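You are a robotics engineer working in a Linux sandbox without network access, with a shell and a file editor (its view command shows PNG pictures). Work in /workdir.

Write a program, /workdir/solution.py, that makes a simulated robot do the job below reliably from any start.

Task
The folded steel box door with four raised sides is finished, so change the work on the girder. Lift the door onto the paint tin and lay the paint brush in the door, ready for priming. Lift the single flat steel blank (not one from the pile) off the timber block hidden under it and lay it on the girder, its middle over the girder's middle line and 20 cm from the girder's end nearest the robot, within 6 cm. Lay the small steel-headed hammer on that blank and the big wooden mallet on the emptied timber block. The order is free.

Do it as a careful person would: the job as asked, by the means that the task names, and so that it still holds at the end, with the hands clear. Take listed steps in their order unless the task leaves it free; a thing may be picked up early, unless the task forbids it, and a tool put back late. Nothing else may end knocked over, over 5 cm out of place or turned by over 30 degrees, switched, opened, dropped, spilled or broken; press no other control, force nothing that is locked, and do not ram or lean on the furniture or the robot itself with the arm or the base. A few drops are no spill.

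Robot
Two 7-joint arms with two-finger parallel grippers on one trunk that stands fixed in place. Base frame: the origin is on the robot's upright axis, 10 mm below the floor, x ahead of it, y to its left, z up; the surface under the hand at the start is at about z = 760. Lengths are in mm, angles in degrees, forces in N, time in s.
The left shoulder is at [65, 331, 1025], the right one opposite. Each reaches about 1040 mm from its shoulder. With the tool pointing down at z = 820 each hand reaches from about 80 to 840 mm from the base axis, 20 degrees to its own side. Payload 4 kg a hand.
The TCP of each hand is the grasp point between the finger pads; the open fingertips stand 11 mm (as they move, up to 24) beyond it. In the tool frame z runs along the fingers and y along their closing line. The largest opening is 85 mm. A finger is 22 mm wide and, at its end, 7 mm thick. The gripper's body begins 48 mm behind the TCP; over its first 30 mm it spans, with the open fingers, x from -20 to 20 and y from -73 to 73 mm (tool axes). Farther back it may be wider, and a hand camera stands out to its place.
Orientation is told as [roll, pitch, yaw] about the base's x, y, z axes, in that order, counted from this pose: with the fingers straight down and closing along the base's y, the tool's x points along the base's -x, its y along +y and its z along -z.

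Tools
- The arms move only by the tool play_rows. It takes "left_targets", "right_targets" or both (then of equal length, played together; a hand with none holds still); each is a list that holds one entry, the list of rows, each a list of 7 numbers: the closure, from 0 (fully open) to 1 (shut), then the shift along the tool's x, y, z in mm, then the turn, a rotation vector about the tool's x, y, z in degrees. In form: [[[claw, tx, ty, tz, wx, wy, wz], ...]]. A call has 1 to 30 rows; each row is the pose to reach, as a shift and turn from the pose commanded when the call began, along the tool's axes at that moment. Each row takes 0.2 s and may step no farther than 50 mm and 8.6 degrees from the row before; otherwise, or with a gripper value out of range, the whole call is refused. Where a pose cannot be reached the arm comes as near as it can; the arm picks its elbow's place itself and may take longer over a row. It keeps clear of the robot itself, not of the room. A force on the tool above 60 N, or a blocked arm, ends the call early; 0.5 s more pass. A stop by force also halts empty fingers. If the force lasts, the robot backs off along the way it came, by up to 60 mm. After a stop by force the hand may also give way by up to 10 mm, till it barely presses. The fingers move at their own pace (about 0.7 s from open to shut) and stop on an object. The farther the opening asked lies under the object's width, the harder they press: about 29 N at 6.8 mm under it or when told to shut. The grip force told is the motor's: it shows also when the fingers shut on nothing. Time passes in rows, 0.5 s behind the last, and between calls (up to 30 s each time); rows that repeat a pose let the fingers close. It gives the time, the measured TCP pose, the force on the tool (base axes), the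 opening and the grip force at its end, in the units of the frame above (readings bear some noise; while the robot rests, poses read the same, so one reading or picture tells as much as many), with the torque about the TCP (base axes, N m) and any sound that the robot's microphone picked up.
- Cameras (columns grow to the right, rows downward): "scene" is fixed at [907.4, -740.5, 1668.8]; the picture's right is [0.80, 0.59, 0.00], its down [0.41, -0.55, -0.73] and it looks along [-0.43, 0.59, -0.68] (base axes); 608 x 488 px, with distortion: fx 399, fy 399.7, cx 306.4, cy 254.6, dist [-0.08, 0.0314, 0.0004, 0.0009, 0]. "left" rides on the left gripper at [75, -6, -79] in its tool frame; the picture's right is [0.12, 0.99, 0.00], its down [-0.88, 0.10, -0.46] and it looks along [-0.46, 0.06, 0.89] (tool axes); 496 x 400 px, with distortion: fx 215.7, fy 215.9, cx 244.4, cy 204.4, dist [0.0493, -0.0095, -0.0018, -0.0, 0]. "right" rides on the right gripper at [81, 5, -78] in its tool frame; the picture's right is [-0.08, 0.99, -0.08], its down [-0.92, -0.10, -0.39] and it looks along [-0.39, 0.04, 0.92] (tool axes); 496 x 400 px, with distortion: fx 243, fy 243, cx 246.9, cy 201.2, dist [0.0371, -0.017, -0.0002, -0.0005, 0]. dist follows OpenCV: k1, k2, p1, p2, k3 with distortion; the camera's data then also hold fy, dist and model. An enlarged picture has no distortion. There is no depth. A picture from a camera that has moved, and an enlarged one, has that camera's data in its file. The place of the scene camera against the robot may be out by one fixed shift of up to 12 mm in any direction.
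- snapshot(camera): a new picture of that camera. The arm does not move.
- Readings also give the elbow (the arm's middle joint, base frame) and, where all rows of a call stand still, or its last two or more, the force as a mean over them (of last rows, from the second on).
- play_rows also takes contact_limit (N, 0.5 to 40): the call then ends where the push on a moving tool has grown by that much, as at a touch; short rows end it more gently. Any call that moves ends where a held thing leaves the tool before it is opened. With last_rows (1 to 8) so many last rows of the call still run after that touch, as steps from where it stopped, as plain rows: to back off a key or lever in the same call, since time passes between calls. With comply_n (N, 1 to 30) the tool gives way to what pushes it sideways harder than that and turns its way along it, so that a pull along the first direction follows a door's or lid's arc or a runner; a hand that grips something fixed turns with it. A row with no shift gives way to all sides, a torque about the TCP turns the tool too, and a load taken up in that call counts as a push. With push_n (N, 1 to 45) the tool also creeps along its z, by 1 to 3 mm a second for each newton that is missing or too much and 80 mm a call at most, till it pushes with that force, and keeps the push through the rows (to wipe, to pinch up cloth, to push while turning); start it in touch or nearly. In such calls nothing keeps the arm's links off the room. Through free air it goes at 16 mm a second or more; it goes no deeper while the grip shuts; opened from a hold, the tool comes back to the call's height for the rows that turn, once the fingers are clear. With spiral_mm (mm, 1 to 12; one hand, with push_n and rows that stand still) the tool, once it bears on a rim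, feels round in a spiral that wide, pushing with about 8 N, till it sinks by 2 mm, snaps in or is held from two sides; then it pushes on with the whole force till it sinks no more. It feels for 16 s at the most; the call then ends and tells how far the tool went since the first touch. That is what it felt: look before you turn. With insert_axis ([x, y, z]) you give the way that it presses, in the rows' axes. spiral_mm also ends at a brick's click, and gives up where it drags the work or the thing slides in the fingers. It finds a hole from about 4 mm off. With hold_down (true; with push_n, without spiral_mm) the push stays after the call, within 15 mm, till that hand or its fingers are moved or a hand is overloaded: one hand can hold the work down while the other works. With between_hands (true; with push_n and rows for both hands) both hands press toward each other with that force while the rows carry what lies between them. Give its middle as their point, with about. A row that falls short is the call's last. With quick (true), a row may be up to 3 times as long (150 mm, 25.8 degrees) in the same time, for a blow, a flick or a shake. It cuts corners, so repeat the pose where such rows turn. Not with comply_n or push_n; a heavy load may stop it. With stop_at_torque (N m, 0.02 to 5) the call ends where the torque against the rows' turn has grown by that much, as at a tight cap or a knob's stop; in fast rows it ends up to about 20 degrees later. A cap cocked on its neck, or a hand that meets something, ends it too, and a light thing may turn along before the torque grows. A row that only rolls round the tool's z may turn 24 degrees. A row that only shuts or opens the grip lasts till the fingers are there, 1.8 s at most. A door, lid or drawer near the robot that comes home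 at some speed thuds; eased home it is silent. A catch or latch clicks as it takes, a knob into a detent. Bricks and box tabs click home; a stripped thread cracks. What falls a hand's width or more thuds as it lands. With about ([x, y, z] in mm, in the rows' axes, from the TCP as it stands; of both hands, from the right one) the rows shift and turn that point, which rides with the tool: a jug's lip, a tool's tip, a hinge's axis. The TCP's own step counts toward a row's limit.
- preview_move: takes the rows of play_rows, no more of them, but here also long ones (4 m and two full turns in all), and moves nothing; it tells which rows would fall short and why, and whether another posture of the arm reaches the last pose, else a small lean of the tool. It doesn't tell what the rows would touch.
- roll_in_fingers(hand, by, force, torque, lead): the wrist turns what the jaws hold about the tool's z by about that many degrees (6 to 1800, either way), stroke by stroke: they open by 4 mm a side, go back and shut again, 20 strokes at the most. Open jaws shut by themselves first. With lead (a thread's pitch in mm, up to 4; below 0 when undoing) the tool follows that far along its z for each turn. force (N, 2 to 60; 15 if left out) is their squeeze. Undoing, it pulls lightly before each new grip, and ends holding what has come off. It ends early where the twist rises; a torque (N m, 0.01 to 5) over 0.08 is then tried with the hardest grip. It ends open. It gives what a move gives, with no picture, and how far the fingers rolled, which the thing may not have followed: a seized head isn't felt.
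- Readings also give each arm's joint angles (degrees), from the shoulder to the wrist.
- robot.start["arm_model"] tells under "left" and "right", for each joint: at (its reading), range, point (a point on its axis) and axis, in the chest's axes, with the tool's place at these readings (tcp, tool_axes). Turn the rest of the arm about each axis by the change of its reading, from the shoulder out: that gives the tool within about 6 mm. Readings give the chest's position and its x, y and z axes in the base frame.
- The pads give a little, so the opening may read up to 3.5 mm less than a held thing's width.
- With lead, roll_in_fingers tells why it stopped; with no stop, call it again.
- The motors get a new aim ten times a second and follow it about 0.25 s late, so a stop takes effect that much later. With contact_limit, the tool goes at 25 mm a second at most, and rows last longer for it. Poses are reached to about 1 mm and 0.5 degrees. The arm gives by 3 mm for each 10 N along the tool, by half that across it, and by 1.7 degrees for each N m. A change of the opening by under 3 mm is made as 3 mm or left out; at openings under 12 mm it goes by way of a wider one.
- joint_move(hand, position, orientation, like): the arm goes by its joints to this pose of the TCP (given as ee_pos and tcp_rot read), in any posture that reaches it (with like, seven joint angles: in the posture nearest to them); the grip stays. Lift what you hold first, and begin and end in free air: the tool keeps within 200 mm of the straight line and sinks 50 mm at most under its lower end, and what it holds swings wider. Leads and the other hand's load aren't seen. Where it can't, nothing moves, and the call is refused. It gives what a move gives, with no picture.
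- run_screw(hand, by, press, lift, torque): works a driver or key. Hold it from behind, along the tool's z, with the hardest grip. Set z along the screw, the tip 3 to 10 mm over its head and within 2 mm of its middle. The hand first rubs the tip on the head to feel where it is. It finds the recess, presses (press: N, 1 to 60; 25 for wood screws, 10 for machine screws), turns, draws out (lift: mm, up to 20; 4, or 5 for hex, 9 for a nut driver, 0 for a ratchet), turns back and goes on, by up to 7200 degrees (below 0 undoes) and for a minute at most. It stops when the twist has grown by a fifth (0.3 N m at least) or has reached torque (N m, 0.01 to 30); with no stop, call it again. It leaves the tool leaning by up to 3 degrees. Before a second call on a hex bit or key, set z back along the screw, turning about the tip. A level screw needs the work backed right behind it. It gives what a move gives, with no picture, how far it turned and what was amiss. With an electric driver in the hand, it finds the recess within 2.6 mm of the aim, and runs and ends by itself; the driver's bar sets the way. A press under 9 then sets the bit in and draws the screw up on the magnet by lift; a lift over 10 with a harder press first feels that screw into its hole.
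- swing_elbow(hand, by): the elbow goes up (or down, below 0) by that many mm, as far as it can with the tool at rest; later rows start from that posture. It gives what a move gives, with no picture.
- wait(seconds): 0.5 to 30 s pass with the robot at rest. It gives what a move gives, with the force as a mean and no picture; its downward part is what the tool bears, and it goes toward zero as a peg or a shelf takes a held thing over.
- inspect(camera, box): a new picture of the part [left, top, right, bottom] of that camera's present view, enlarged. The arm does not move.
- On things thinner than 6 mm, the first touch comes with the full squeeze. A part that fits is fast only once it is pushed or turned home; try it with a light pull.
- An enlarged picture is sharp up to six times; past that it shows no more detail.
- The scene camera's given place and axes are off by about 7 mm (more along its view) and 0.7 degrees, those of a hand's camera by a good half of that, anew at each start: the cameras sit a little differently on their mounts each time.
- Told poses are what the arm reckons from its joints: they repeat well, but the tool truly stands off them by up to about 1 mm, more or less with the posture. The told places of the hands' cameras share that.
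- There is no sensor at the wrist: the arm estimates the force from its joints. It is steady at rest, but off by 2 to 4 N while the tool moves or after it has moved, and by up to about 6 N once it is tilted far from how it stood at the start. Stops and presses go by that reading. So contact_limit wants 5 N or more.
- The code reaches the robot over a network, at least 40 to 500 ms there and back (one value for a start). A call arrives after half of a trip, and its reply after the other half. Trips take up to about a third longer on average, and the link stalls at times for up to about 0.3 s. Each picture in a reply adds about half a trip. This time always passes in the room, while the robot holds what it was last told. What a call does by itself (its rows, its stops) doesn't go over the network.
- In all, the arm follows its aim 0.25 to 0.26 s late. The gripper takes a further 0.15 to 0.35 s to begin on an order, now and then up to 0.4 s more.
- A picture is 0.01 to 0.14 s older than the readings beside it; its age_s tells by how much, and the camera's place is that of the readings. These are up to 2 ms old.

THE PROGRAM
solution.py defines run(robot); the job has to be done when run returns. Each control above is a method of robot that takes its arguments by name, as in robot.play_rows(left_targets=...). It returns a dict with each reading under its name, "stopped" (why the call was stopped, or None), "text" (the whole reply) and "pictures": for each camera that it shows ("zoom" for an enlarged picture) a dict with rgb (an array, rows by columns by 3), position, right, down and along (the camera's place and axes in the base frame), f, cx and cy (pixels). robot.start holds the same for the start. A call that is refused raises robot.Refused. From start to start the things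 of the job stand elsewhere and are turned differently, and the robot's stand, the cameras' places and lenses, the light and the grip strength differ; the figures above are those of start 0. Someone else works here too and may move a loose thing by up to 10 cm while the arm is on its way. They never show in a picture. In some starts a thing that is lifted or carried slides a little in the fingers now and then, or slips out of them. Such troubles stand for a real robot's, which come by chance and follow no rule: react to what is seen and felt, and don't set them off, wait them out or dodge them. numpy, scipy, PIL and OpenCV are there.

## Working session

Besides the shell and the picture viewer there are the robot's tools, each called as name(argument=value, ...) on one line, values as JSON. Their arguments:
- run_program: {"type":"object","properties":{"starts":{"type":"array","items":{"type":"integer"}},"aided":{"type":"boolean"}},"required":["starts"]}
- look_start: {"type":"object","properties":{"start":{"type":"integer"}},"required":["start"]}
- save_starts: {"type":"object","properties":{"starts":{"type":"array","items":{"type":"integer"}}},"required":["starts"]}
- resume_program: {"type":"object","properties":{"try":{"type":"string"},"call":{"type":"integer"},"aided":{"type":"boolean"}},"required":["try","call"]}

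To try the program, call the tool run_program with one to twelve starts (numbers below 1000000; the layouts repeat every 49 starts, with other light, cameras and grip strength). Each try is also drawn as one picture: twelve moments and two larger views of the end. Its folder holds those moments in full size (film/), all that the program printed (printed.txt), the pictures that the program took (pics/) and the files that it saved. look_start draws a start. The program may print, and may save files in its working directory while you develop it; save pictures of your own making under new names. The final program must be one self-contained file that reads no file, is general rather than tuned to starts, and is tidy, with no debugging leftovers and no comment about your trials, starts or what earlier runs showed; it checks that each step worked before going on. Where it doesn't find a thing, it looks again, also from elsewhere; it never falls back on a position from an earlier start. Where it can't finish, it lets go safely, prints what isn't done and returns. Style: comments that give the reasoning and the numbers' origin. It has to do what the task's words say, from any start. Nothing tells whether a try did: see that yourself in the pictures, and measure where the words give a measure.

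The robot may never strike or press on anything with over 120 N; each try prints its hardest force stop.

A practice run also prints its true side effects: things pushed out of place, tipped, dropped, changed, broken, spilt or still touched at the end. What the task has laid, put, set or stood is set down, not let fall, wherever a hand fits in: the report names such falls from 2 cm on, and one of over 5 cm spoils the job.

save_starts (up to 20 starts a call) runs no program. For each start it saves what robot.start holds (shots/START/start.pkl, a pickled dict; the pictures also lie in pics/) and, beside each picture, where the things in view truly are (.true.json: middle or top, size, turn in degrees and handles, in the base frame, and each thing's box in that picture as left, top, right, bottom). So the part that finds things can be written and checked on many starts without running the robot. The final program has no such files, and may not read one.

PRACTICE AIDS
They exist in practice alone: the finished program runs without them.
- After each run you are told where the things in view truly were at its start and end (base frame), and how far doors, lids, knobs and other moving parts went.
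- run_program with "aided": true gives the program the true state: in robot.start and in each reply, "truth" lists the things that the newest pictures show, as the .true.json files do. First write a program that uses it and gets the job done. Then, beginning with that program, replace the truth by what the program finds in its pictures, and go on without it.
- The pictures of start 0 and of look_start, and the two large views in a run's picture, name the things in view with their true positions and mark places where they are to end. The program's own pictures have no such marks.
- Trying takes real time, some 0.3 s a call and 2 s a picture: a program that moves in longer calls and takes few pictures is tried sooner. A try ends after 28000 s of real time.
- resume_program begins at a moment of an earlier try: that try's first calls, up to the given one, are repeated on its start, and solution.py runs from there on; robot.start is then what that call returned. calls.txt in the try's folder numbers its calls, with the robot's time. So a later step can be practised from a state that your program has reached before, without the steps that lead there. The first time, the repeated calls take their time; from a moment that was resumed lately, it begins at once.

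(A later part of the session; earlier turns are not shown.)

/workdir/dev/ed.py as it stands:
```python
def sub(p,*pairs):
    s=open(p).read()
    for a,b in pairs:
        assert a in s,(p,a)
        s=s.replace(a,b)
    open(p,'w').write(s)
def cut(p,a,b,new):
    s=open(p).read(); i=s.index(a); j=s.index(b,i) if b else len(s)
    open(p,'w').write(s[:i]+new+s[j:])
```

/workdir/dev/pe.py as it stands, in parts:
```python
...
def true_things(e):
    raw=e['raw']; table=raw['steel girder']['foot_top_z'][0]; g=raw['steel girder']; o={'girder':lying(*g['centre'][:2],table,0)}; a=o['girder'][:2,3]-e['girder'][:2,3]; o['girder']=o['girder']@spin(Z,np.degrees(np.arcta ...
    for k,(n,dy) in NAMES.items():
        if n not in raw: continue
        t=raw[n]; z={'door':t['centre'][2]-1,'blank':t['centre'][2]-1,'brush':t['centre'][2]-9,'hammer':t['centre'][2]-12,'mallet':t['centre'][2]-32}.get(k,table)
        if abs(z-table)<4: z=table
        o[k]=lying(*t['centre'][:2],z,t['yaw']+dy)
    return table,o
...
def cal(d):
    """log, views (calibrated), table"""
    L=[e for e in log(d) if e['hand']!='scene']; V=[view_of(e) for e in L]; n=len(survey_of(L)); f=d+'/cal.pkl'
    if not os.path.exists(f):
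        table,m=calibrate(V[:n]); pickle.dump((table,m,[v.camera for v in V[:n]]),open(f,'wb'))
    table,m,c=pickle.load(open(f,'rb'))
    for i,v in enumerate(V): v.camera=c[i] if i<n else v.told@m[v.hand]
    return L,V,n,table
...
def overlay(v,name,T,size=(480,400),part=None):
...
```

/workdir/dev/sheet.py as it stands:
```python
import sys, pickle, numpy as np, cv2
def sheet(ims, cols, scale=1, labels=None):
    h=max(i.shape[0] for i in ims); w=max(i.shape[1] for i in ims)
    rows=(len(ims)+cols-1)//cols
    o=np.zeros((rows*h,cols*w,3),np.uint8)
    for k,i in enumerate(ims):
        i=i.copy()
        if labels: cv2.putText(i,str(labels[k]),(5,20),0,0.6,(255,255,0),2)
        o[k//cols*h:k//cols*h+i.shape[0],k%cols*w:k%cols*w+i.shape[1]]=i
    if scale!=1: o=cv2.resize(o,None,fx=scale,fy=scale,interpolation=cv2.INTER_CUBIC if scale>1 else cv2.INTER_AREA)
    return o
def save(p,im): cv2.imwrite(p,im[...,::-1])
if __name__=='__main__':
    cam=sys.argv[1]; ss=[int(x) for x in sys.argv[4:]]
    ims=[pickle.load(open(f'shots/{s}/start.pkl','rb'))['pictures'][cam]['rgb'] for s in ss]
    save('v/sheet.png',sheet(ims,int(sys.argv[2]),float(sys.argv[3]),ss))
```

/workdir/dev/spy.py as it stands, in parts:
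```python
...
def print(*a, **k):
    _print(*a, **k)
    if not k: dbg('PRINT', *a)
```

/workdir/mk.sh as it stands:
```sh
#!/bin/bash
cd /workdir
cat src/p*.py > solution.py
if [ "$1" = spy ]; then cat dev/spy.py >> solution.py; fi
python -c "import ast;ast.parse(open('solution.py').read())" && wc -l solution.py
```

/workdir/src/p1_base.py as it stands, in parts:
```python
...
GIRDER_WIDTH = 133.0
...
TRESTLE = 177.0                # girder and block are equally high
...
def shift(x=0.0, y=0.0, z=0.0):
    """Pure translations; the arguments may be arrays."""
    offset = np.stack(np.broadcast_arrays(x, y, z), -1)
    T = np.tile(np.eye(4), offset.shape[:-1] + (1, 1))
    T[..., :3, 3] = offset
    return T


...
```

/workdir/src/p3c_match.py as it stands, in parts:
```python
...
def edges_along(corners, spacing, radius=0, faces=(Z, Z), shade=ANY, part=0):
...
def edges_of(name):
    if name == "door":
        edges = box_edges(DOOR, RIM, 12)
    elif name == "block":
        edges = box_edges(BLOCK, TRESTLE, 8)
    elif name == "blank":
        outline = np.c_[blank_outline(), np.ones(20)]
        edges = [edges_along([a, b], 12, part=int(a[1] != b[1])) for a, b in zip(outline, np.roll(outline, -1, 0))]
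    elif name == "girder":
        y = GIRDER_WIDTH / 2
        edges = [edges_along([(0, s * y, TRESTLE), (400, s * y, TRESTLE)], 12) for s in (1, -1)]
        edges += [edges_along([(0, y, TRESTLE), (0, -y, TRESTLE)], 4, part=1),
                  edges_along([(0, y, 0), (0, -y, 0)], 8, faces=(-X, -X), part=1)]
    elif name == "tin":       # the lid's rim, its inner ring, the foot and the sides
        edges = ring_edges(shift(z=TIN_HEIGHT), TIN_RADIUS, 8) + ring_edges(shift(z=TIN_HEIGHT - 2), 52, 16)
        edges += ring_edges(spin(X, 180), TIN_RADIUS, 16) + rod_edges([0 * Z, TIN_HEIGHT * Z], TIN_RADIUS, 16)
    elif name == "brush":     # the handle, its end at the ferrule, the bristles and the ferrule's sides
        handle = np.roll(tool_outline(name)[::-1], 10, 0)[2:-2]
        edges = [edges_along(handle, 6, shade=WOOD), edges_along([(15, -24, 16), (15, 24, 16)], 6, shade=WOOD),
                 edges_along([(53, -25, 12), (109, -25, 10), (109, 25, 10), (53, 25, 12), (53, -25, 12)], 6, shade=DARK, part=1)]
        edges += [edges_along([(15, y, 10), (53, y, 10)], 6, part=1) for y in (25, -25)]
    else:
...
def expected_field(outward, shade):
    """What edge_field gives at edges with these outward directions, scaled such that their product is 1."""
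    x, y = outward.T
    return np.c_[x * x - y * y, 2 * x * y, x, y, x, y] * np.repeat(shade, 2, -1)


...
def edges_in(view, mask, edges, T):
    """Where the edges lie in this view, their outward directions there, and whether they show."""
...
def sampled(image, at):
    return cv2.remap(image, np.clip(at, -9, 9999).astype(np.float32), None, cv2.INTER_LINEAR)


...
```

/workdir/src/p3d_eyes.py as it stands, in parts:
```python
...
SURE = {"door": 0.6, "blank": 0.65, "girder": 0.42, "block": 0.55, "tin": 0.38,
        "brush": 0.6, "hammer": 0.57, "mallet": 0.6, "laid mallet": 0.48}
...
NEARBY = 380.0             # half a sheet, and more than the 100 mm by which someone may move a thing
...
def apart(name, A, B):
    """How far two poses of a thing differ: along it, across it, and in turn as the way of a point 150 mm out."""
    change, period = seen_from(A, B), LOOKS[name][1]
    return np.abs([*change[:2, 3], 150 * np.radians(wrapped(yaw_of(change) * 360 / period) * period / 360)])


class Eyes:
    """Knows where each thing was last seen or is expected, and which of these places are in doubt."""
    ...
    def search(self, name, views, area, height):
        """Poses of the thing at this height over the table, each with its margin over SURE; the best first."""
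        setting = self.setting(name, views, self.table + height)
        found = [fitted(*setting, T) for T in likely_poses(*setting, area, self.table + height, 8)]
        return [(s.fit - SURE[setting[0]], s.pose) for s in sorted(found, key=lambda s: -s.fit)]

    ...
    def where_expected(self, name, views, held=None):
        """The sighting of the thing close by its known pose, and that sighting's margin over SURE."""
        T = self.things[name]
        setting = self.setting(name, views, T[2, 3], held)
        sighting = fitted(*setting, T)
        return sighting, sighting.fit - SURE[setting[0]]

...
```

```bash
cd /workdir && ls runs | tail -25 && cat dev/spy.py && cat dev/lg.py && cat dev/pe.py && grep -n -i "girder" runs/026_start125/dbg.txt runs/026_start129/dbg.txt
```

```text
020_start109
021_start109
022_start109
023_start109
024_start109
025_start111
025_start112
025_start114
025_start115
025_start116
025_start119
025_start120
025_start121
025_start123
025_start149
026_start125
026_start126
026_start128
026_start129
026_start130
026_start131
026_start132
026_start133
026_start134
026_start136


# ======== development instrumentation (appended by mk.sh spy)
import pickle, time
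np.set_printoptions(precision=1, suppress=True, linewidth=200)
NAMES = {'door':('folded box door',90),'blank':('sheet metal blank',90),'block':('timber block',90),'tin':('paint tin',0),'brush':('paint brush',0),'hammer':('ball-pein hammer',0),'mallet':('wooden mallet',0),'girder':('steel girder',90)}
RAW, LOG, TAG = {}, [], ['start']
def dbg(*a): print(*a, file=open('dbg.txt', 'a'))
def true_pose(k):
    t = RAW.get(NAMES[k][0])
    if t: return lying(*t['centre'], t['yaw'] + NAMES[k][1]) @ shift(-800 * (k == 'girder'))
def terr(k, T):
    return '' if true_pose(k) is None else 'err %s tilt %s' % (apart(k, true_pose(k), T).round(), RAW[NAMES[k][0]]['tilt'])
def wrap(cls, name):
    def deco(f):
        old = getattr(cls, name); setattr(cls, name, lambda self, *a, **k: f(old, self, *a, **k))
    return deco
@wrap(Eyes, 'view')
def _(old, self, hand, reply=None):
    tag = 'start' if reply else TAG[0]
    reply = reply or self.arms.robot.snapshot(camera=hand)
    for t in reply.get('truth') or []:
        o = RAW.get(t['name'])
        if o and t['name'] in [v[0] for v in NAMES.values()] and np.linalg.norm(np.subtract(o['centre'], t['centre'])) > 3: dbg('   truth moved', t['name'], o['centre'], t['centre'], t['yaw'], t['tilt'])
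        RAW[t['name']] = t
    pic = dict(reply['pictures'][hand]); pic['rgb'] = cv2.imencode('.png', pic['rgb'])[1]
    e = dict(tag=tag, hand=hand, pic=pic, poses={k: self.arms.pose(k) for k in HANDS}, widths={k: self.arms.width(k) for k in HANDS},
             raw={k: v for k, v in RAW.items() if 'moves' not in v}, things=dict(self.things), girder=LOG[0] if LOG else (true_pose('door') @ shift(-166, 0, -178) if RAW else None))
    LOG.append(e['girder']); pickle.dump(e, open('log.pkls', 'ab'))
    return old(self, hand, reply)
@wrap(Eyes, 'survey')
def _(old, self, askew=0):
    TAG[0] = 'resurvey x' if askew else 'survey'; return old(self, askew)
@wrap(Eyes, 'look_round')
def _(old, self):
    old(self); dbg('table %.1f' % self.table, RAW and RAW['steel girder']['foot_top_z'][0])
@wrap(Eyes, 'accept')
def _(old, self, name, margin, pose):
    dbg(' seen', name, '#%d margin %.2f' % (len(LOG), margin), pose[:3, 3].round(), round(yaw_of(pose)), terr(name, pose)); old(self, name, margin, pose)
@wrap(Eyes, 'look_at')
def _(old, self, name):
    TAG[0] = 'find ' + name; r = old(self, name)
    if not r: dbg(' NOT SEEN', name, len(LOG))
    return r
@wrap(Eyes, 'where_expected')
def _(old, self, name, views, held=None):
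    s, m = old(self, name, views, held); dbg('  %s #%d fit %.2f share %.2f in_sight %.2f' % (TAG[0], len(LOG), *s[:3]), apart(name, self.things[name], s.pose).round()); return s, m
@wrap(Eyes, 'has_moved')
def _(old, self, name, views, **k):
    if views is self.last_look: TAG[0] = 'under ' + name
    return old(self, name, views, **k)
@wrap(Job, 'check_unmoved')
def _(old, self, name, hands, **k):
    TAG[0] = ('support ' if k else 'confirm ') + name; return old(self, name, hands, **k)
@wrap(Eyes, 'all_still')
def _(old, self, hand):
    TAG[0] = 'still x'; r = old(self, hand); dbg('  still', r); return r
@wrap(Job, 'carry')
def _(old, self, name, carry, support):
    dbg('CARRY', name, 'to', support, 'room %.0f' % carry.room, *carry.holds, 'goal', carry.goal[:3, 3].round(), 'cpu %.0f' % time.process_time()); return old(self, name, carry, support)
CALLS = [0]
@wrap(Arms, 'call')
def _(old, self, control, **k):
    keep = lambda l: {a: b for a, b in l.items() if a not in ('pictures', 'truth', 'text')}
    try:
        s = old(self, control, **k)
    except Setback as e:
        dbg('   REFUSED', str(e)[:90], {a: np.round(b, 1).tolist() if a != 'hand' else b for a, b in k.items() if 'targets' not in a}, 'from', self.readings.get(k.get('hand', '') + '_joint angles'))
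        pickle.dump((None, control, k, str(e), keep(self.readings)), open('calls.pkls', 'ab')); raise
    l = self.readings; CALLS[0] += 1; n = CALLS[0] + len(LOG) - 2
    if CALLS[0] == 1: pickle.dump((0, 'start', {}, None, keep(self.robot.start)), open('calls.pkls', 'ab'))
    pickle.dump((n, control, k, s, keep(l)), open('calls.pkls', 'ab'))
    for key in l:
        if 'leant' in key or 'sound' in key or 'heard' in key: dbg('PRINT !!', n, key, l[key])
    for h in HANDS:
        if h + '_targets' in k and (s or self.closure[h] > 0.9) or s and k.get('hand') == h:
            dbg(f"   c{n} t={l['t']:.0f} {h[0]} p={np.round(l[h+'_ee_pos']).astype(int).tolist()} F={np.round(l[h+'_wrist_force']).astype(int).tolist()} w={l[h+'_grip_width']} g={l[h+'_finger_force']:.0f}", (s or '')[:70])
    return s
_print = print
def print(*a, **k):
    _print(*a, **k)
    if not k: dbg('PRINT', *a)
import pickle,cv2,numpy as np
def log(d):
    import os
    if os.path.exists(d+'/log.pkl'): L=pickle.load(open(d+'/log.pkl','rb'))
    else:
        L=[]; f=open(d+'/log.pkls','rb')
        while f.peek(1): L.append(pickle.load(f))
    for e in L: e['pic']['rgb']=cv2.imdecode(e['pic']['rgb'],1)
    return L
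if __name__=='__main__':
    import sys; from sheet import *
    L=log(sys.argv[1]); S=[(i,e) for i,e in enumerate(L) if any(e['tag'].startswith(a) or a==str(i) for a in sys.argv[4:])]
    save('v/sheet.png',sheet([e['pic']['rgb'] for i,e in S],int(sys.argv[2]),float(sys.argv[3]),[f"{i} {e['tag']} {e['hand'][0]}" for i,e in S]))
import sys,time,glob,os; sys.path.insert(0,'dev')
for f in sorted(glob.glob('src/p[1-4]*.py')): exec(compile(open(f).read(),f,'exec'))
from lg import log
from sheet import sheet,save
np.set_printoptions(precision=1,suppress=True,linewidth=200)
NAMES = {'door':('folded box door',90),'blank':('sheet metal blank',90),'block':('timber block',90),'tin':('paint tin',0),'brush':('paint brush',0),'hammer':('ball-pein hammer',0),'mallet':('wooden mallet',0)}
def view_of(e):
    v=View(e['pic'],e['hand'],e['poses'][e['hand']],e['widths'][e['hand']]); v.rgb=cv2.undistort(e['pic']['rgb'],v.K,np.array(e['pic']['dist'])); return v
def true_things(e):
    raw=e['raw']; table=raw['steel girder']['foot_top_z'][0]; g=raw['steel girder']; o={'girder':lying(*g['centre'][:2],table,0)}; a=o['girder'][:2,3]-e['girder'][:2,3]; o['girder']=o['girder']@spin(Z,np.degrees(np.arctan2(a[1],a[0])))@shift(-800)
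    for k,(n,dy) in NAMES.items():
        if n not in raw: continue
        t=raw[n]; z={'door':t['centre'][2]-1,'blank':t['centre'][2]-1,'brush':t['centre'][2]-9,'hammer':t['centre'][2]-12,'mallet':t['centre'][2]-32}.get(k,table)
        if abs(z-table)<4: z=table
        o[k]=lying(*t['centre'][:2],z,t['yaw']+dy)
    return table,o
def survey_of(L): return [e for e in L if e['tag'] in('start','survey') and e['hand']!='scene']
import pickle
def cal(d):
    """log, views (calibrated), table"""
    L=[e for e in log(d) if e['hand']!='scene']; V=[view_of(e) for e in L]; n=len(survey_of(L)); f=d+'/cal.pkl'
    if not os.path.exists(f):
        table,m=calibrate(V[:n]); pickle.dump((table,m,[v.camera for v in V[:n]]),open(f,'wb'))
    table,m,c=pickle.load(open(f,'rb'))
    for i,v in enumerate(V): v.camera=c[i] if i<n else v.told@m[v.hand]
    return L,V,n,table
def crop(v,T,hx,hy,s,im=None):
    y,x=np.mgrid[hy:-hy:-s,-hx:hx:s]; p=v.pixels(carried(T,np.stack([x,y,0*x],-1))).astype(np.float32)
    return cv2.remap(v.rgb if im is None else im,p[...,0],p[...,1],cv2.INTER_CUBIC),cv2.remap(v.free,p[...,0],p[...,1],cv2.INTER_NEAREST)
def err(name,T,true):
    D=seen_from(true,T); p=LOOKS[name][1]; return D[0,3],D[1,3],(wrapped(yaw_of(D)*360/p)*p/360 if p>1 else 0)
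def overlay(v,name,T,size=(480,400),part=None):
    E=EDGES[name]; at,out,sh=edges_in(v,v.free,E,T); sel=sh&((E.part==part) if part is not None else True)
    if sel.sum()<3: return np.zeros((size[1],size[0],3),np.uint8)
    lo,hi=at[sel].min(0)-8,at[sel].max(0)+8; k=min((np.array(size)/(hi-lo)).min(),8); o=np.array(size)/2-k*(lo+hi)/2
    im=cv2.warpAffine(v.rgb,np.array([[k,0,o[0]],[0,k,o[1]]]),size,flags=cv2.INTER_CUBIC)
    for p,n in zip(at[sh]*k+o,out[sh]):
        cv2.line(im,tuple(p.round().astype(int)),tuple((p+5*n).round().astype(int)),(0,255,255),1); cv2.circle(im,tuple(p.round().astype(int)),1,(0,255,0),-1)
    return im
runs/026_start125/dbg.txt:42:  find girder #30 fit 0.44 share 0.75 in_sight 0.47 [4. 5. 3.]
runs/026_start125/dbg.txt:43: seen girder #30 margin 0.02 [552. 165. 756.] 3 err [0. 2. 3.] tilt 0
runs/026_start125/dbg.txt:44:CARRY blank to girder room 44 left right goal [751. 174. 933.] cpu 47
runs/026_start129/dbg.txt:51:  find girder #36 fit 0.42 share 0.74 in_sight 0.47 [4. 3. 0.]
runs/026_start129/dbg.txt:52: seen girder #36 margin 0.00 [572. 139. 743.] -4 err [1. 3. 1.] tilt 0
runs/026_start129/dbg.txt:53:CARRY blank to girder room 37 left right goal [778. 125. 920.] cpu 57
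```

```bash
cd /workdir && cat src/p1_base.py
```

```text
"""Change the work on the girder: door onto the paint tin, brush into the door, blank onto the
girder, hammer onto the blank, mallet onto the timber block.

Door and blank weigh about 10 N each and can only be taken by a rim, 14 cm or more from their
middle. That lever prises a single gripper open, so both are carried with two hands. The tools are
carried with one. Everything is found by matching outlines in the hand cameras' pictures, every
grip is chosen by checking reach and clearance along the whole way, and every step ends with a look.

Units: mm, degrees, N. Poses are 4 x 4 matrices in the base frame. A thing's own frame lies under its
middle, on the surface that bears it, with x along its length (toward the head of a tool).
"""
import itertools
from collections import namedtuple

import cv2
import numpy as np
from scipy.optimize import least_squares
from scipy.spatial.transform import Rotation

HANDS = ("left", "right")
SIDE = {"left": 1, "right": -1}
OTHER = {"left": "right", "right": "left"}
X, Y, Z = np.eye(3)

# ---------------------------------------------------------------- the things, as measured
DOOR = (169.0, 138.5)          # half length and half width of the door's floor
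RIM = 46.0                     # height of its sides
FLAP = 58.0                    # a side with its hem, still flat on the blank
CHAMFER = 27.0                 # cut off each outer corner of such a flap
GIRDER_WIDTH = 133.0
BLOCK = (115.0, 60.0)          # half length and half width of the timber block
TRESTLE = 177.0                # girder and block are equally high
TIN_RADIUS, TIN_HEIGHT = 75.0, 158.0
MALLET_HEAD = 125.0            # from the mallet's middle to the axis of its head
MALLET_RADIUS = 42.0           # of that head
BLANK_FROM_END = 200.0         # asked for by the task, within 60 mm

# Tools. half_widths: (x, half width, height of that outline) from tail to head. grip: where the
# fingers take it, as near the centre of mass as the head allows. opening: the fingers' gap on the way there, 17 mm
# a side or more. balls: (x, y, z, radius) covering it.
Tool = namedtuple("Tool", "half_widths grip opening mass_at balls")
TOOLS = {
    "brush": Tool(
        half_widths=[(-110, 4, 9), (-104, 11, 9), (-90, 15, 9), (-70, 14, 9), (-35, 11, 9), (-22, 12, 9),
                     (-5, 20, 10), (15, 24, 12), (53, 25, 12), (110, 25, 10)],
        grip=32, opening=85, mass_at=20,
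        balls=[(x, 0, 9, 16) for x in (-95, -65, -35)] + [(x, y, 9, 15) for x in (5, 35, 65, 97) for y in (-12, 12)]),
    "hammer": Tool(
        half_widths=[(-137, 10, 11), (-125, 12.5, 11), (-40, 13, 11), (40, 12, 12), (100, 8.5, 12), (112, 8.5, 13),
                     (113, 41, 13), (136, 41, 13)],
        grip=22, opening=70, mass_at=22,
        balls=[(x, 0, 12, 14) for x in range(-125, 126, 25)] + [(124, y, 13, 15) for y in (-30, 30)]),
    "mallet": Tool(
        half_widths=[(-182, 7, 15), (-172, 13, 16), (-140, 14, 18), (0, 12, 30), (83, 10, 38), (84, 70, 42),
                     (125, 73, 42), (166, 70, 42), (167, 11, 45), (178, 11, 45)],
        grip=62, opening=70, mass_at=100,
        balls=[(x, 0, 30 + 0.088 * x, 16) for x in range(-165, 80, 30)] + [(MALLET_HEAD, y, 42, 46) for y in (-40, 0, 40)]),
}


def blank_outline():
    """The cross-shaped outline of the flat blank, as a closed polygon."""
    a, b = DOOR
    corner = [(a + FLAP, b - CHAMFER), (a + FLAP - CHAMFER, b), (a, b), (a, b + FLAP - CHAMFER), (a - CHAMFER, b + FLAP)]
    half = corner + [(-x, y) for x, y in corner[::-1]]
    return np.array(half + [(-x, -y) for x, y in half])


class Setback(Exception):
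    """A step did not go as planned; the message says what was seen or felt."""

    def __init__(self, message, moved=None, hindered=False):
        super().__init__(message)
        self.moved = moved            # the thing that seems to have been moved, if any
        self.hindered = hindered      # whether an arm could not go the way it was to


# ---------------------------------------------------------------- poses
def shift(x=0.0, y=0.0, z=0.0):
    """Pure translations; the arguments may be arrays."""
    offset = np.stack(np.broadcast_arrays(x, y, z), -1)
    T = np.tile(np.eye(4), offset.shape[:-1] + (1, 1))
    T[..., :3, 3] = offset
    return T


def spin(axis, degrees):
    """Pure rotations about a unit axis; the angle may be an array."""
    angle = np.radians(np.asarray(degrees, float))[..., None, None]
    K = np.zeros((4, 4))
    K[:3, :3] = np.cross(np.eye(3), axis)
    return np.eye(4) + np.sin(angle) * K + (1 - np.cos(angle)) * (K @ K)


def lying(x, y, z, yaw):
    return shift(x, y, z) @ spin(Z, yaw)


def yaw_of(T):
    return np.degrees(np.arctan2(T[..., 1, 0], T[..., 0, 0]))


def wrapped(degrees):
    return (degrees + 180) % 360 - 180


def carried(T, points):
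    """Points (n, 3) given in the frames T (..., 4, 4), as (..., n, 3) in the base frame."""
    return np.asarray(points, float) @ np.swapaxes(T[..., :3, :3], -1, -2) + T[..., None, :3, 3]


def seen_from(T, other):
    return np.linalg.inv(T) @ other


def between(A, B, share):
    """The pose that lies this share of the straight way from A to B."""
    turn = Rotation.from_matrix(A[:3, :3].T @ B[:3, :3]).as_rotvec()
    T = shift(*(A[:3, 3] + share * (B[:3, 3] - A[:3, 3])))
    T[:3, :3] = A[:3, :3] @ Rotation.from_rotvec(share * turn).as_matrix()
    return T


def distance(A, B):
    """How far apart two poses are, as (mm, degrees)."""
    turn = Rotation.from_matrix(A[:3, :3].T @ B[:3, :3]).magnitude()
    return np.linalg.norm(A[:3, 3] - B[:3, 3]), np.degrees(turn)


DOWN = np.diag([-1.0, 1.0, -1.0, 1.0])     # the tool at roll = pitch = yaw = 0


def pointing(yaw, lean, roll=0):
    """The tool pointing down, its tip swung toward the heading `yaw` by `lean`.

    Without roll it closes across that heading, with its camera ahead: the middle of the last joint's range."""
    return spin(Z, yaw) @ spin(Y, -np.asarray(lean)) @ DOWN @ spin(Z, 180.0 + np.asarray(roll))


def combinations(*choices):
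    """Every combination of the given values, as one array for each argument."""
    return [grid.ravel() for grid in np.meshgrid(*choices, indexing="ij")]


def inside(polygon, points):
    """Signed distance of points (..., 2) from a polygon's outline, positive within."""
    a, edge = polygon, np.roll(polygon, -1, 0) - polygon
    to = points[..., None, :] - a
    along = np.clip((to * edge).sum(-1) / (edge * edge).sum(-1), 0, 1)
    gap = np.linalg.norm(to - along[..., None] * edge, axis=-1).min(-1)
    straddles = (to[..., 1] < 0) != (to[..., 1] < edge[:, 1])
    ahead = (to[..., 0] * edge[:, 1] - to[..., 1] * edge[:, 0]) * edge[:, 1] < 0
    return np.where((straddles & ahead).sum(-1) % 2, gap, -gap)


# ---------------------------------------------------------------- obstacles
# An upright prism: a rectangle of half sizes `half` about the origin of `frame`, grown by `radius`,
# between the heights `low` and `high` of that frame.
Solid = namedtuple("Solid", "frame half radius low high")

# The robot's mast and the two arm bases, each with 20 mm to spare since the arm halts short of them.
OWN_BODY = [Solid(shift(), (0, 0), 50, 0, 1800)] + [Solid(shift(60, y), (0, 0), 70, 0, 1090) for y in (330, -330)]


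def solids_of(name, T):
    """The prisms that cover a thing at the pose T."""
    a, b = DOOR
    if name == "door":
        return ([Solid(T @ shift(0, s * b), (a, 1), 0, 0, RIM) for s in (1, -1)]
                + [Solid(T @ shift(s * a), (1, b), 0, 0, RIM) for s in (1, -1)])
    if name == "door floor":
        return [Solid(T, DOOR, 0, 0, 1)]
    if name == "blank":
        return [Solid(T, (a + FLAP - 12, b - 12), 12, 0, 1), Solid(T, (a - 12, b + FLAP - 12), 12, 0, 1)]
    if name == "girder":      # its frame lies under its near end
        return [Solid(T @ shift(800), (800, GIRDER_WIDTH / 2), 0, 0, TRESTLE)]
    if name == "block":
        return [Solid(T, BLOCK, 0, 0, TRESTLE)]
    if name == "tin":         # 6 mm more for its bail
        return [Solid(T, (0, 0), TIN_RADIUS + 6, 0, TIN_HEIGHT)]
    if name == "mallet":
        return [Solid(T @ shift(MALLET_HEAD), (42, 72), 0, 0, 84), Solid(T @ shift(-45), (120, 0), 14, 0, 48)]
    if name == "hammer":
        return [Solid(T @ shift(124), (0, 30), 13, 0, 26), Solid(T, (125, 0), 13, 0, 25)]
    return [Solid(T, (95, 10), 15, 0, 17)]


def clearance(points, radii, solids):
    """Least gap between balls at points (..., n, 3) and the solids, as (...)."""
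    least = np.full(points.shape[:-2], 999.0)
    for solid in solids:
        local = (points - solid.frame[:3, 3]) @ solid.frame[:3, :3]
        dx, dy = np.abs(local[..., 0]) - solid.half[0], np.abs(local[..., 1]) - solid.half[1]
        side = np.hypot(np.maximum(dx, 0), np.maximum(dy, 0)) + np.minimum(np.maximum(dx, dy), 0) - solid.radius
        over = np.maximum(local[..., 2] - solid.high, solid.low - local[..., 2])
        gap = np.hypot(np.maximum(side, 0), np.maximum(over, 0)) + np.minimum(np.maximum(side, over), 0)
        least = np.minimum(least, (gap - radii).min(-1))
    return least


def hand_balls(opening):
    """(x, y, z, radius) in the tool frame: first the two finger tips, then links, body, camera and wrist."""
    g = opening / 2
    pairs = [(0, g + 5, 11, 12), (0, g + 9, -10, 14), (0, 0.55 * g + 24, -32, 20), (0, 0.24 * g + 43, -60, 22),
             (62, 25, -160, 26)]
    middle = [(0, 0, -70, 24), (0, 0, -105, 41), (-36, 0, -111, 25), (84, 0, -102, 28), (55, 0, -118, 18),
              (0, 0, -150, 46), (0, 0, -200, 46), (0, 0, -250, 46), (0, 0, -310, 56)]
    return np.array([(x, s * y, z, r) for x, y, z, r in pairs for s in (1, -1)] + middle, float)


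def balls_clearance(T, balls, solids):
    balls = np.asarray(balls, float)
    return clearance(carried(T, balls[:, :3]), balls[:, 3], solids)


# ---------------------------------------------------------------- the arms' reach
# Link lengths from robot.start["arm_model"]. Its 12 mm side offsets are left out, since these postures only
# rank the choices and guide joint_move.
UPPER_ARM, FOREARM, WRIST_TO_TCP = 420.8, 314.4, 309.5
SHOULDER = {"left": np.array([60.0, 330.0, 1025.0]), "right": np.array([60.0, -330.0, 1025.0])}
JOINT_SIGNS = {"left": np.array([-1, 1, 1, 1, 1, 1, 1]), "right": np.array([1, 1, -1, 1, -1, 1, -1])}
JOINT_RANGES = np.array([175, 126, 175, 145, 175, 117, 175])
FOLDED, STRETCHED = 245.0, 735.0           # shoulder to wrist, with the elbow at its two stops


def arm_posture(hand, T, swivel):
    """Joint angles for the tool poses T, the elbow swung out of the upright by `swivel`.

    Also gives wrist and elbow, from the shoulder. Joint 6 is taken positive."""
    wrist = T[..., :3, 3] - WRIST_TO_TCP * T[..., :3, 2] - SHOULDER[hand]
    span = np.linalg.norm(wrist, axis=-1, keepdims=True)
    toward = wrist / span
    foot = np.clip((span ** 2 + UPPER_ARM ** 2 - FOREARM ** 2) / (2 * span), -UPPER_ARM + 1, UPPER_ARM - 1)
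    up = Z - toward * toward[..., 2:]
    up /= np.linalg.norm(up, axis=-1, keepdims=True)
    out = np.cos(np.radians(swivel)) * up + np.sin(np.radians(swivel)) * np.cross(toward, up)
    elbow = foot * toward + np.sqrt(UPPER_ARM ** 2 - foot ** 2) * out

    def angles(v):
        flat = np.hypot(v[..., 0], v[..., 1])
        return np.degrees(np.arctan2(v[..., 1], v[..., 0])), np.degrees(np.arctan2(flat, v[..., 2]))

    q1, q2 = angles(elbow)
    leans_back = (elbow[..., :2] * wrist[..., :2]).sum(-1) < 0
    q1, q2 = wrapped(q1 + 180 * leans_back), np.where(leans_back, -q2, q2)
    upper = (spin(Z, q1) @ spin(Y, q2))[..., :3, :3]
    q3, q4 = angles(((wrist - elbow)[..., None, :] @ upper)[..., 0, :])
    fore = upper @ (spin(Z, q3) @ spin(Y, q4))[..., :3, :3]
    rest = np.swapaxes(fore, -1, -2) @ T[..., :3, :3] * [-1, -1, 1]
    q5, q6 = angles(rest[..., :, 2])
    q7 = np.degrees(np.arctan2(rest[..., 2, 1], -rest[..., 2, 0]))
    return np.stack([q1, q2, q3, q4, q5, q6, q7], -1) * JOINT_SIGNS[hand], wrist, elbow


def both_wrists(joints):
    """These joint angles, and those that give the same pose with the wrist bent the other way."""
    return np.array([joints, wrapped(joints * [1, 1, 1, 1, 1, -1, 1] + [0, 0, 0, 0, 180, 0, 180])])


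def arm_room(hand, ways, swivels=(0, -30, 30), solids=()):
    """How much room the arm has left along each way (n, steps, 4, 4), and the posture to begin it in.

    Room is in mm of reach, of gap to the robot's own body or of the forearm's gap to the solids. A degree of a
    joint's range counts as 3 mm."""
    best, posture = np.full(len(ways), -np.inf), np.zeros((len(ways), 7))
    own = balls_clearance(ways, hand_balls(40)[8:], OWN_BODY).min(-1)
    others = [body for body in OWN_BODY if body.frame[1, 3] * SIDE[hand] <= 0]
    for swivel in swivels:
        q, wrist, elbow = arm_posture(hand, ways, swivel)
        span = np.linalg.norm(wrist, axis=-1)
        forearm = [elbow + share * (wrist - elbow) for share in (0, 0.35, 0.6, 0.75, 0.88)]     # closer where it is low
        links = SHOULDER[hand] + np.stack([0.6 * elbow, *forearm], -2)
        gap = np.minimum(clearance(links, 50, others), 2 * clearance(links[..., 1:, :], 46, solids))
        room = np.min([STRETCHED - span, span - FOLDED, 3 * (117 - q[..., 5]), gap], (0, 2))
        room = np.minimum(room, own)
        for q_way in np.unwrap(both_wrists(q), period=360, axis=2):
            turning = 3 * (175 - np.abs(q_way[..., [0, 4, 6]]).max((1, 2)))
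            # An upright elbow is preferred, and a wrist whose rolling joints stay far from their stops.
            total = np.minimum(room, turning) - 0.1 * abs(swivel) + 0.01 * turning
            better = total > best
            best[better], posture[better] = total[better], q_way[better, 0]
    return best, posture


def gap_room(ways, balls, solids):
    """The least gap to the solids along each way, on the scale of arm_room. The things' places are known to a few
    mm, so a mm of gap is worth two of reach; the balls stand about 3 mm proud of what they cover."""
    return 6 + 2 * balls_clearance(ways, balls, solids).min(-1)


def unease(room):
    """The cost of having only this much room: negligible from 50 mm on, steep below 10."""
    return 60 * np.exp(-np.maximum(room, -150) / 14)
```

```bash
cd /workdir && export OMP_NUM_THREADS=1 && grep -h "seen girder\|seen block\|seen tin" runs/02[56]_*/dbg.txt | awk '{print $2,$5}' | sort | awk '{a[$1]=a[$1]" "$2} END{for(k in a) print k,a[k]}'; cat > dev/u6.py <<'E'
exec(open('dev/pe.py').read())
ims=[];lab=[]
for d in sys.argv[1:]:
    L,V,n,table=cal(d)
    for i,e in enumerate(L):
        if e['tag']=='find girder':
            _,o=true_things(e)
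            ims.append(overlay(V[i],'girder',o['girder'])); lab.append(f'{d[-3:]} {i}')
save('v/sheet.png',sheet(ims,2,1.0,lab))
E
python dev/u6.py runs/026_start125 runs/026_start129
```

```text
tin  0.09 0.09 0.10 0.10 0.10 0.10 0.12 0.12 0.13 0.13 0.13 0.14 0.16 0.16 0.17 0.18 0.19 0.19 0.20 0.20 0.20 0.20 0.21 0.21 0.21 0.22 0.22 0.22 0.23 0.23 0.23 0.24 0.24 0.24 0.24 0.24 0.24 0.25 0.26 0.27 0.29 0.30 0.31 0.31 0.33 0.34 0.39
block  0.15 0.26 0.27 0.28 0.28 0.28 0.29 0.29 0.31 0.31 0.31 0.31 0.31 0.31 0.32 0.32 0.32 0.32 0.32 0.33
girder  0.00 0.02 0.10 0.12 0.14 0.14 0.15 0.16 0.18 0.19 0.19 0.21 0.22 0.23 0.26 0.28 0.28 0.29 0.32 0.36
```

View /workdir/v/sheet.png

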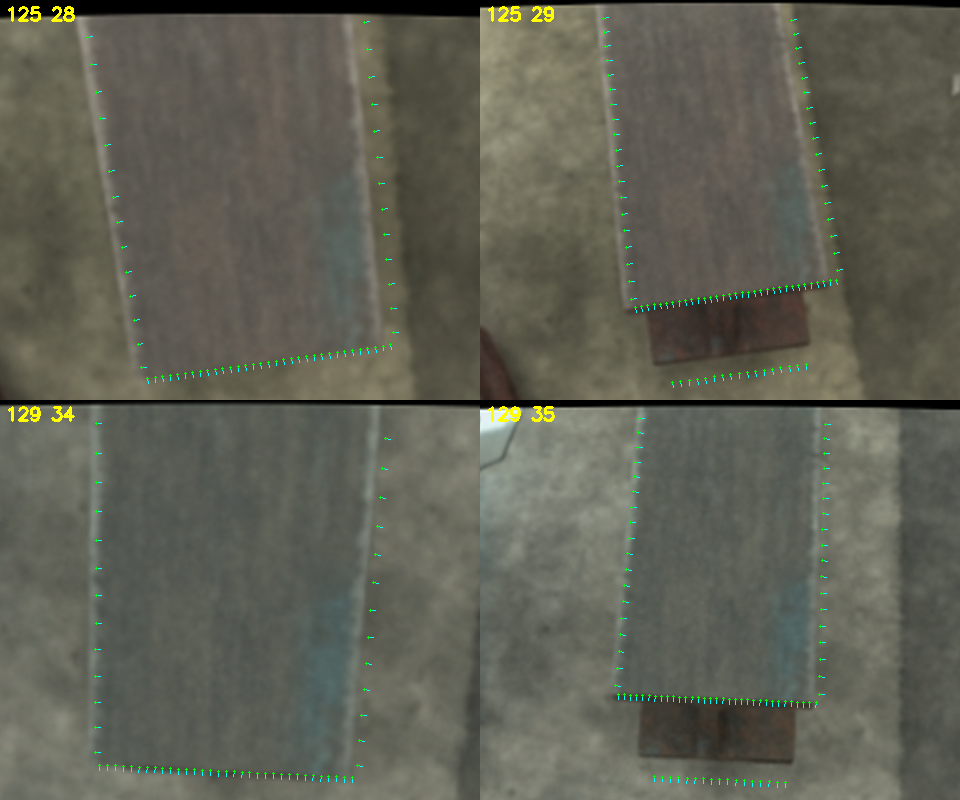

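```bash
cd /workdir && export OMP_NUM_THREADS=1 && cat > dev/u7.py <<'E'
exec(open('dev/pe.py').read())
for d in sorted(glob.glob('runs/02[56]_*')):
    L,V,n,table=cal(d)
    idx=[i for i,e in enumerate(L) if e['tag']=='find girder']
    G=L[idx[-1]+1]['things']['girder']
    y=GIRDER_WIDTH/2; out=[]
    zs=np.arange(0,150,3.)
    for i in idx:
        r=[]
        for z in zs:
            E=edges_along([(0,y,z),(0,-y,z)],4,faces=(-X,-X))
            at,o,sh=edges_in(V[i],V[i].free,E,G)
            m=(sampled(V[i].edges,at[None])[0]*expected_field(o,E.shade)).sum(-1)
            r.append(m[sh].mean() if sh.any() else -1)
        r=np.array(r); out.append((zs[r.argmax()],round(r.max(),2)))
    print(d[-3:],out, L[0]['raw']['steel girder'] if d.endswith('111') else '')
E
python dev/u7.py
```

```text
111 [(np.float64(0.0), np.int64(-1)), (np.float64(54.0), np.float64(0.97))] {'name': 'steel girder', 'centre': [1347.0, 4.0, 830.0], 'size': [133.0, 1600.0, 177.0], 'yaw': -94.0, 'tilt': 0, 'foot_top_z': [742.0, 919.0]}
112 [(np.float64(51.0), np.float64(0.49)), (np.float64(54.0), np.float64(0.68))] 
114 [(np.float64(0.0), np.int64(-1)), (np.float64(51.0), np.float64(0.71))] 
115 [(np.float64(0.0), np.int64(-1)), (np.float64(54.0), np.float64(1.37))] 
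116 [(np.float64(0.0), np.int64(-1)), (np.float64(51.0), np.float64(1.04))] 
119 [(np.float64(54.0), np.float64(0.65)), (np.float64(54.0), np.float64(0.77))] 
120 [(np.float64(0.0), np.int64(-1)), (np.float64(51.0), np.float64(0.52))] 
121 [(np.float64(0.0), np.int64(-1)), (np.float64(51.0), np.float64(0.83))] 
123 [(np.float64(0.0), np.int64(-1)), (np.float64(54.0), np.float64(1.28))] 
149 [(np.float64(0.0), np.int64(-1)), (np.float64(51.0), np.float64(0.74))] 
125 [(np.float64(0.0), np.int64(-1)), (np.float64(54.0), np.float64(0.88))] 
126 [(np.float64(0.0), np.int64(-1)), (np.float64(51.0), np.float64(0.76))] 
128 [(np.float64(0.0), np.int64(-1)), (np.float64(51.0), np.float64(1.23))] 
129 [(np.float64(0.0), np.int64(-1)), (np.float64(54.0), np.float64(1.18))] 
130 [(np.float64(0.0), np.int64(-1)), (np.float64(54.0), np.float64(1.26))] 
131 [(np.float64(0.0), np.int64(-1)), (np.float64(51.0), np.float64(0.78))] 
132 [(np.float64(0.0), np.int64(-1)), (np.float64(54.0), np.float64(1.05))] 
133 [(np.float64(0.0), np.int64(-1)), (np.float64(54.0), np.float64(0.68))] 
134 [(np.float64(0.0), np.int64(-1)), (np.float64(51.0), np.float64(0.59))] 
136 [(np.float64(0.0), np.int64(-1)), (np.float64(51.0), np.float64(0.46))] 
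```

```bash
cd /workdir && export OMP_NUM_THREADS=1 && python - <<'E'
import sys; sys.path.insert(0,'dev')
from ed import *
sub('src/p3c_match.py',("""        edges += [edges_along([(0, y, TRESTLE), (0, -y, TRESTLE)], 4, part=1),
                  edges_along([(0, y, 0), (0, -y, 0)], 8, faces=(-X, -X), part=1)]
""","""        edges += [edges_along([(0, y, TRESTLE), (0, -y, TRESTLE)], 4, part=1),
                  edges_along([(0, y, 52), (0, -y, 52)], 4, faces=(-X, -X), part=1)]
"""),("""    elif name == "girder":
""","""    elif name == "girder":    # its top's sides, and the upper and lower edges of its near end
"""))
E
cat > dev/u8.py <<'E'
exec(open('dev/pe.py').read())
for d in sorted(glob.glob('runs/02[56]_*')):
    L,V,n,table=cal(d)
    idx=[i for i,e in enumerate(L) if e['tag']=='find girder']
    G=L[idx[-1]+1]['things']['girder']
    E=Eyes(None); E.table=table; E.things=dict(L[idx[0]]['things'])
    views=[V[i] for i in idx]
    s,m=E.where_expected('girder',views)
    t=(E.things['girder']@shift(z=177))[:3,3]
    f=E.search('girder',views,(t[:2]-NEARBY,t[:2]+NEARBY),0)
    wrong=[(round(a+SURE['girder'],2),apart('girder',G,T).round().tolist()) for a,T in f if apart('girder',G,T).max()>12 and apart('girder',G,T)[1:].max()<60]
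    print(d[-3:],'%.2f'%s.fit,apart('girder',G,s.pose).round(),apart('girder',E.things['girder'],s.pose).round(),wrong[:1])
E
python dev/u8.py
```

```text
111 0.75 [0. 0. 0.] [5. 3. 0.] [(np.float64(0.32), [40.0, 0.0, 0.0])]
112 0.85 [0. 0. 0.] [5. 4. 0.] [(np.float64(0.28), [53.0, 0.0, 0.0])]
114 0.68 [0. 0. 0.] [4. 3. 0.] []
115 0.75 [0. 0. 0.] [4. 4. 1.] []
116 0.79 [0. 0. 0.] [4. 4. 0.] []
119 0.80 [0. 0. 0.] [4. 4. 0.] [(np.float64(0.28), [19.0, 0.0, 0.0])]
120 0.80 [0. 0. 0.] [5. 3. 1.] [(np.float64(0.32), [37.0, 0.0, 0.0])]
121 0.73 [0. 0. 0.] [5. 4. 0.] []
123 0.93 [0. 0. 0.] [5. 4. 0.] [(np.float64(0.61), [223.0, 2.0, 1.0])]
149 0.81 [0. 0. 0.] [5. 3. 0.] []
125 0.60 [0. 0. 1.] [5. 4. 2.] [(np.float64(0.39), [234.0, 19.0, 8.0])]
126 0.83 [0. 0. 0.] [6. 3. 0.] [(np.float64(0.29), [63.0, 0.0, 0.0])]
128 0.80 [0. 0. 0.] [5. 4. 0.] []
129 0.54 [0. 0. 0.] [5. 3. 0.] []
130 0.72 [0. 0. 0.] [4. 5. 0.] []
131 0.77 [0. 0. 0.] [6. 4. 0.] []
132 0.72 [0. 0. 0.] [4. 3. 0.] [(np.float64(0.45), [216.0, 7.0, 3.0])]
133 0.68 [0. 0. 0.] [5. 4. 0.] []
134 0.75 [0. 0. 0.] [5. 3. 1.] []
136 0.68 [0. 0. 0.] [3. 3. 1.] [(np.float64(0.48), [222.0, 0.0, 0.0])]
```

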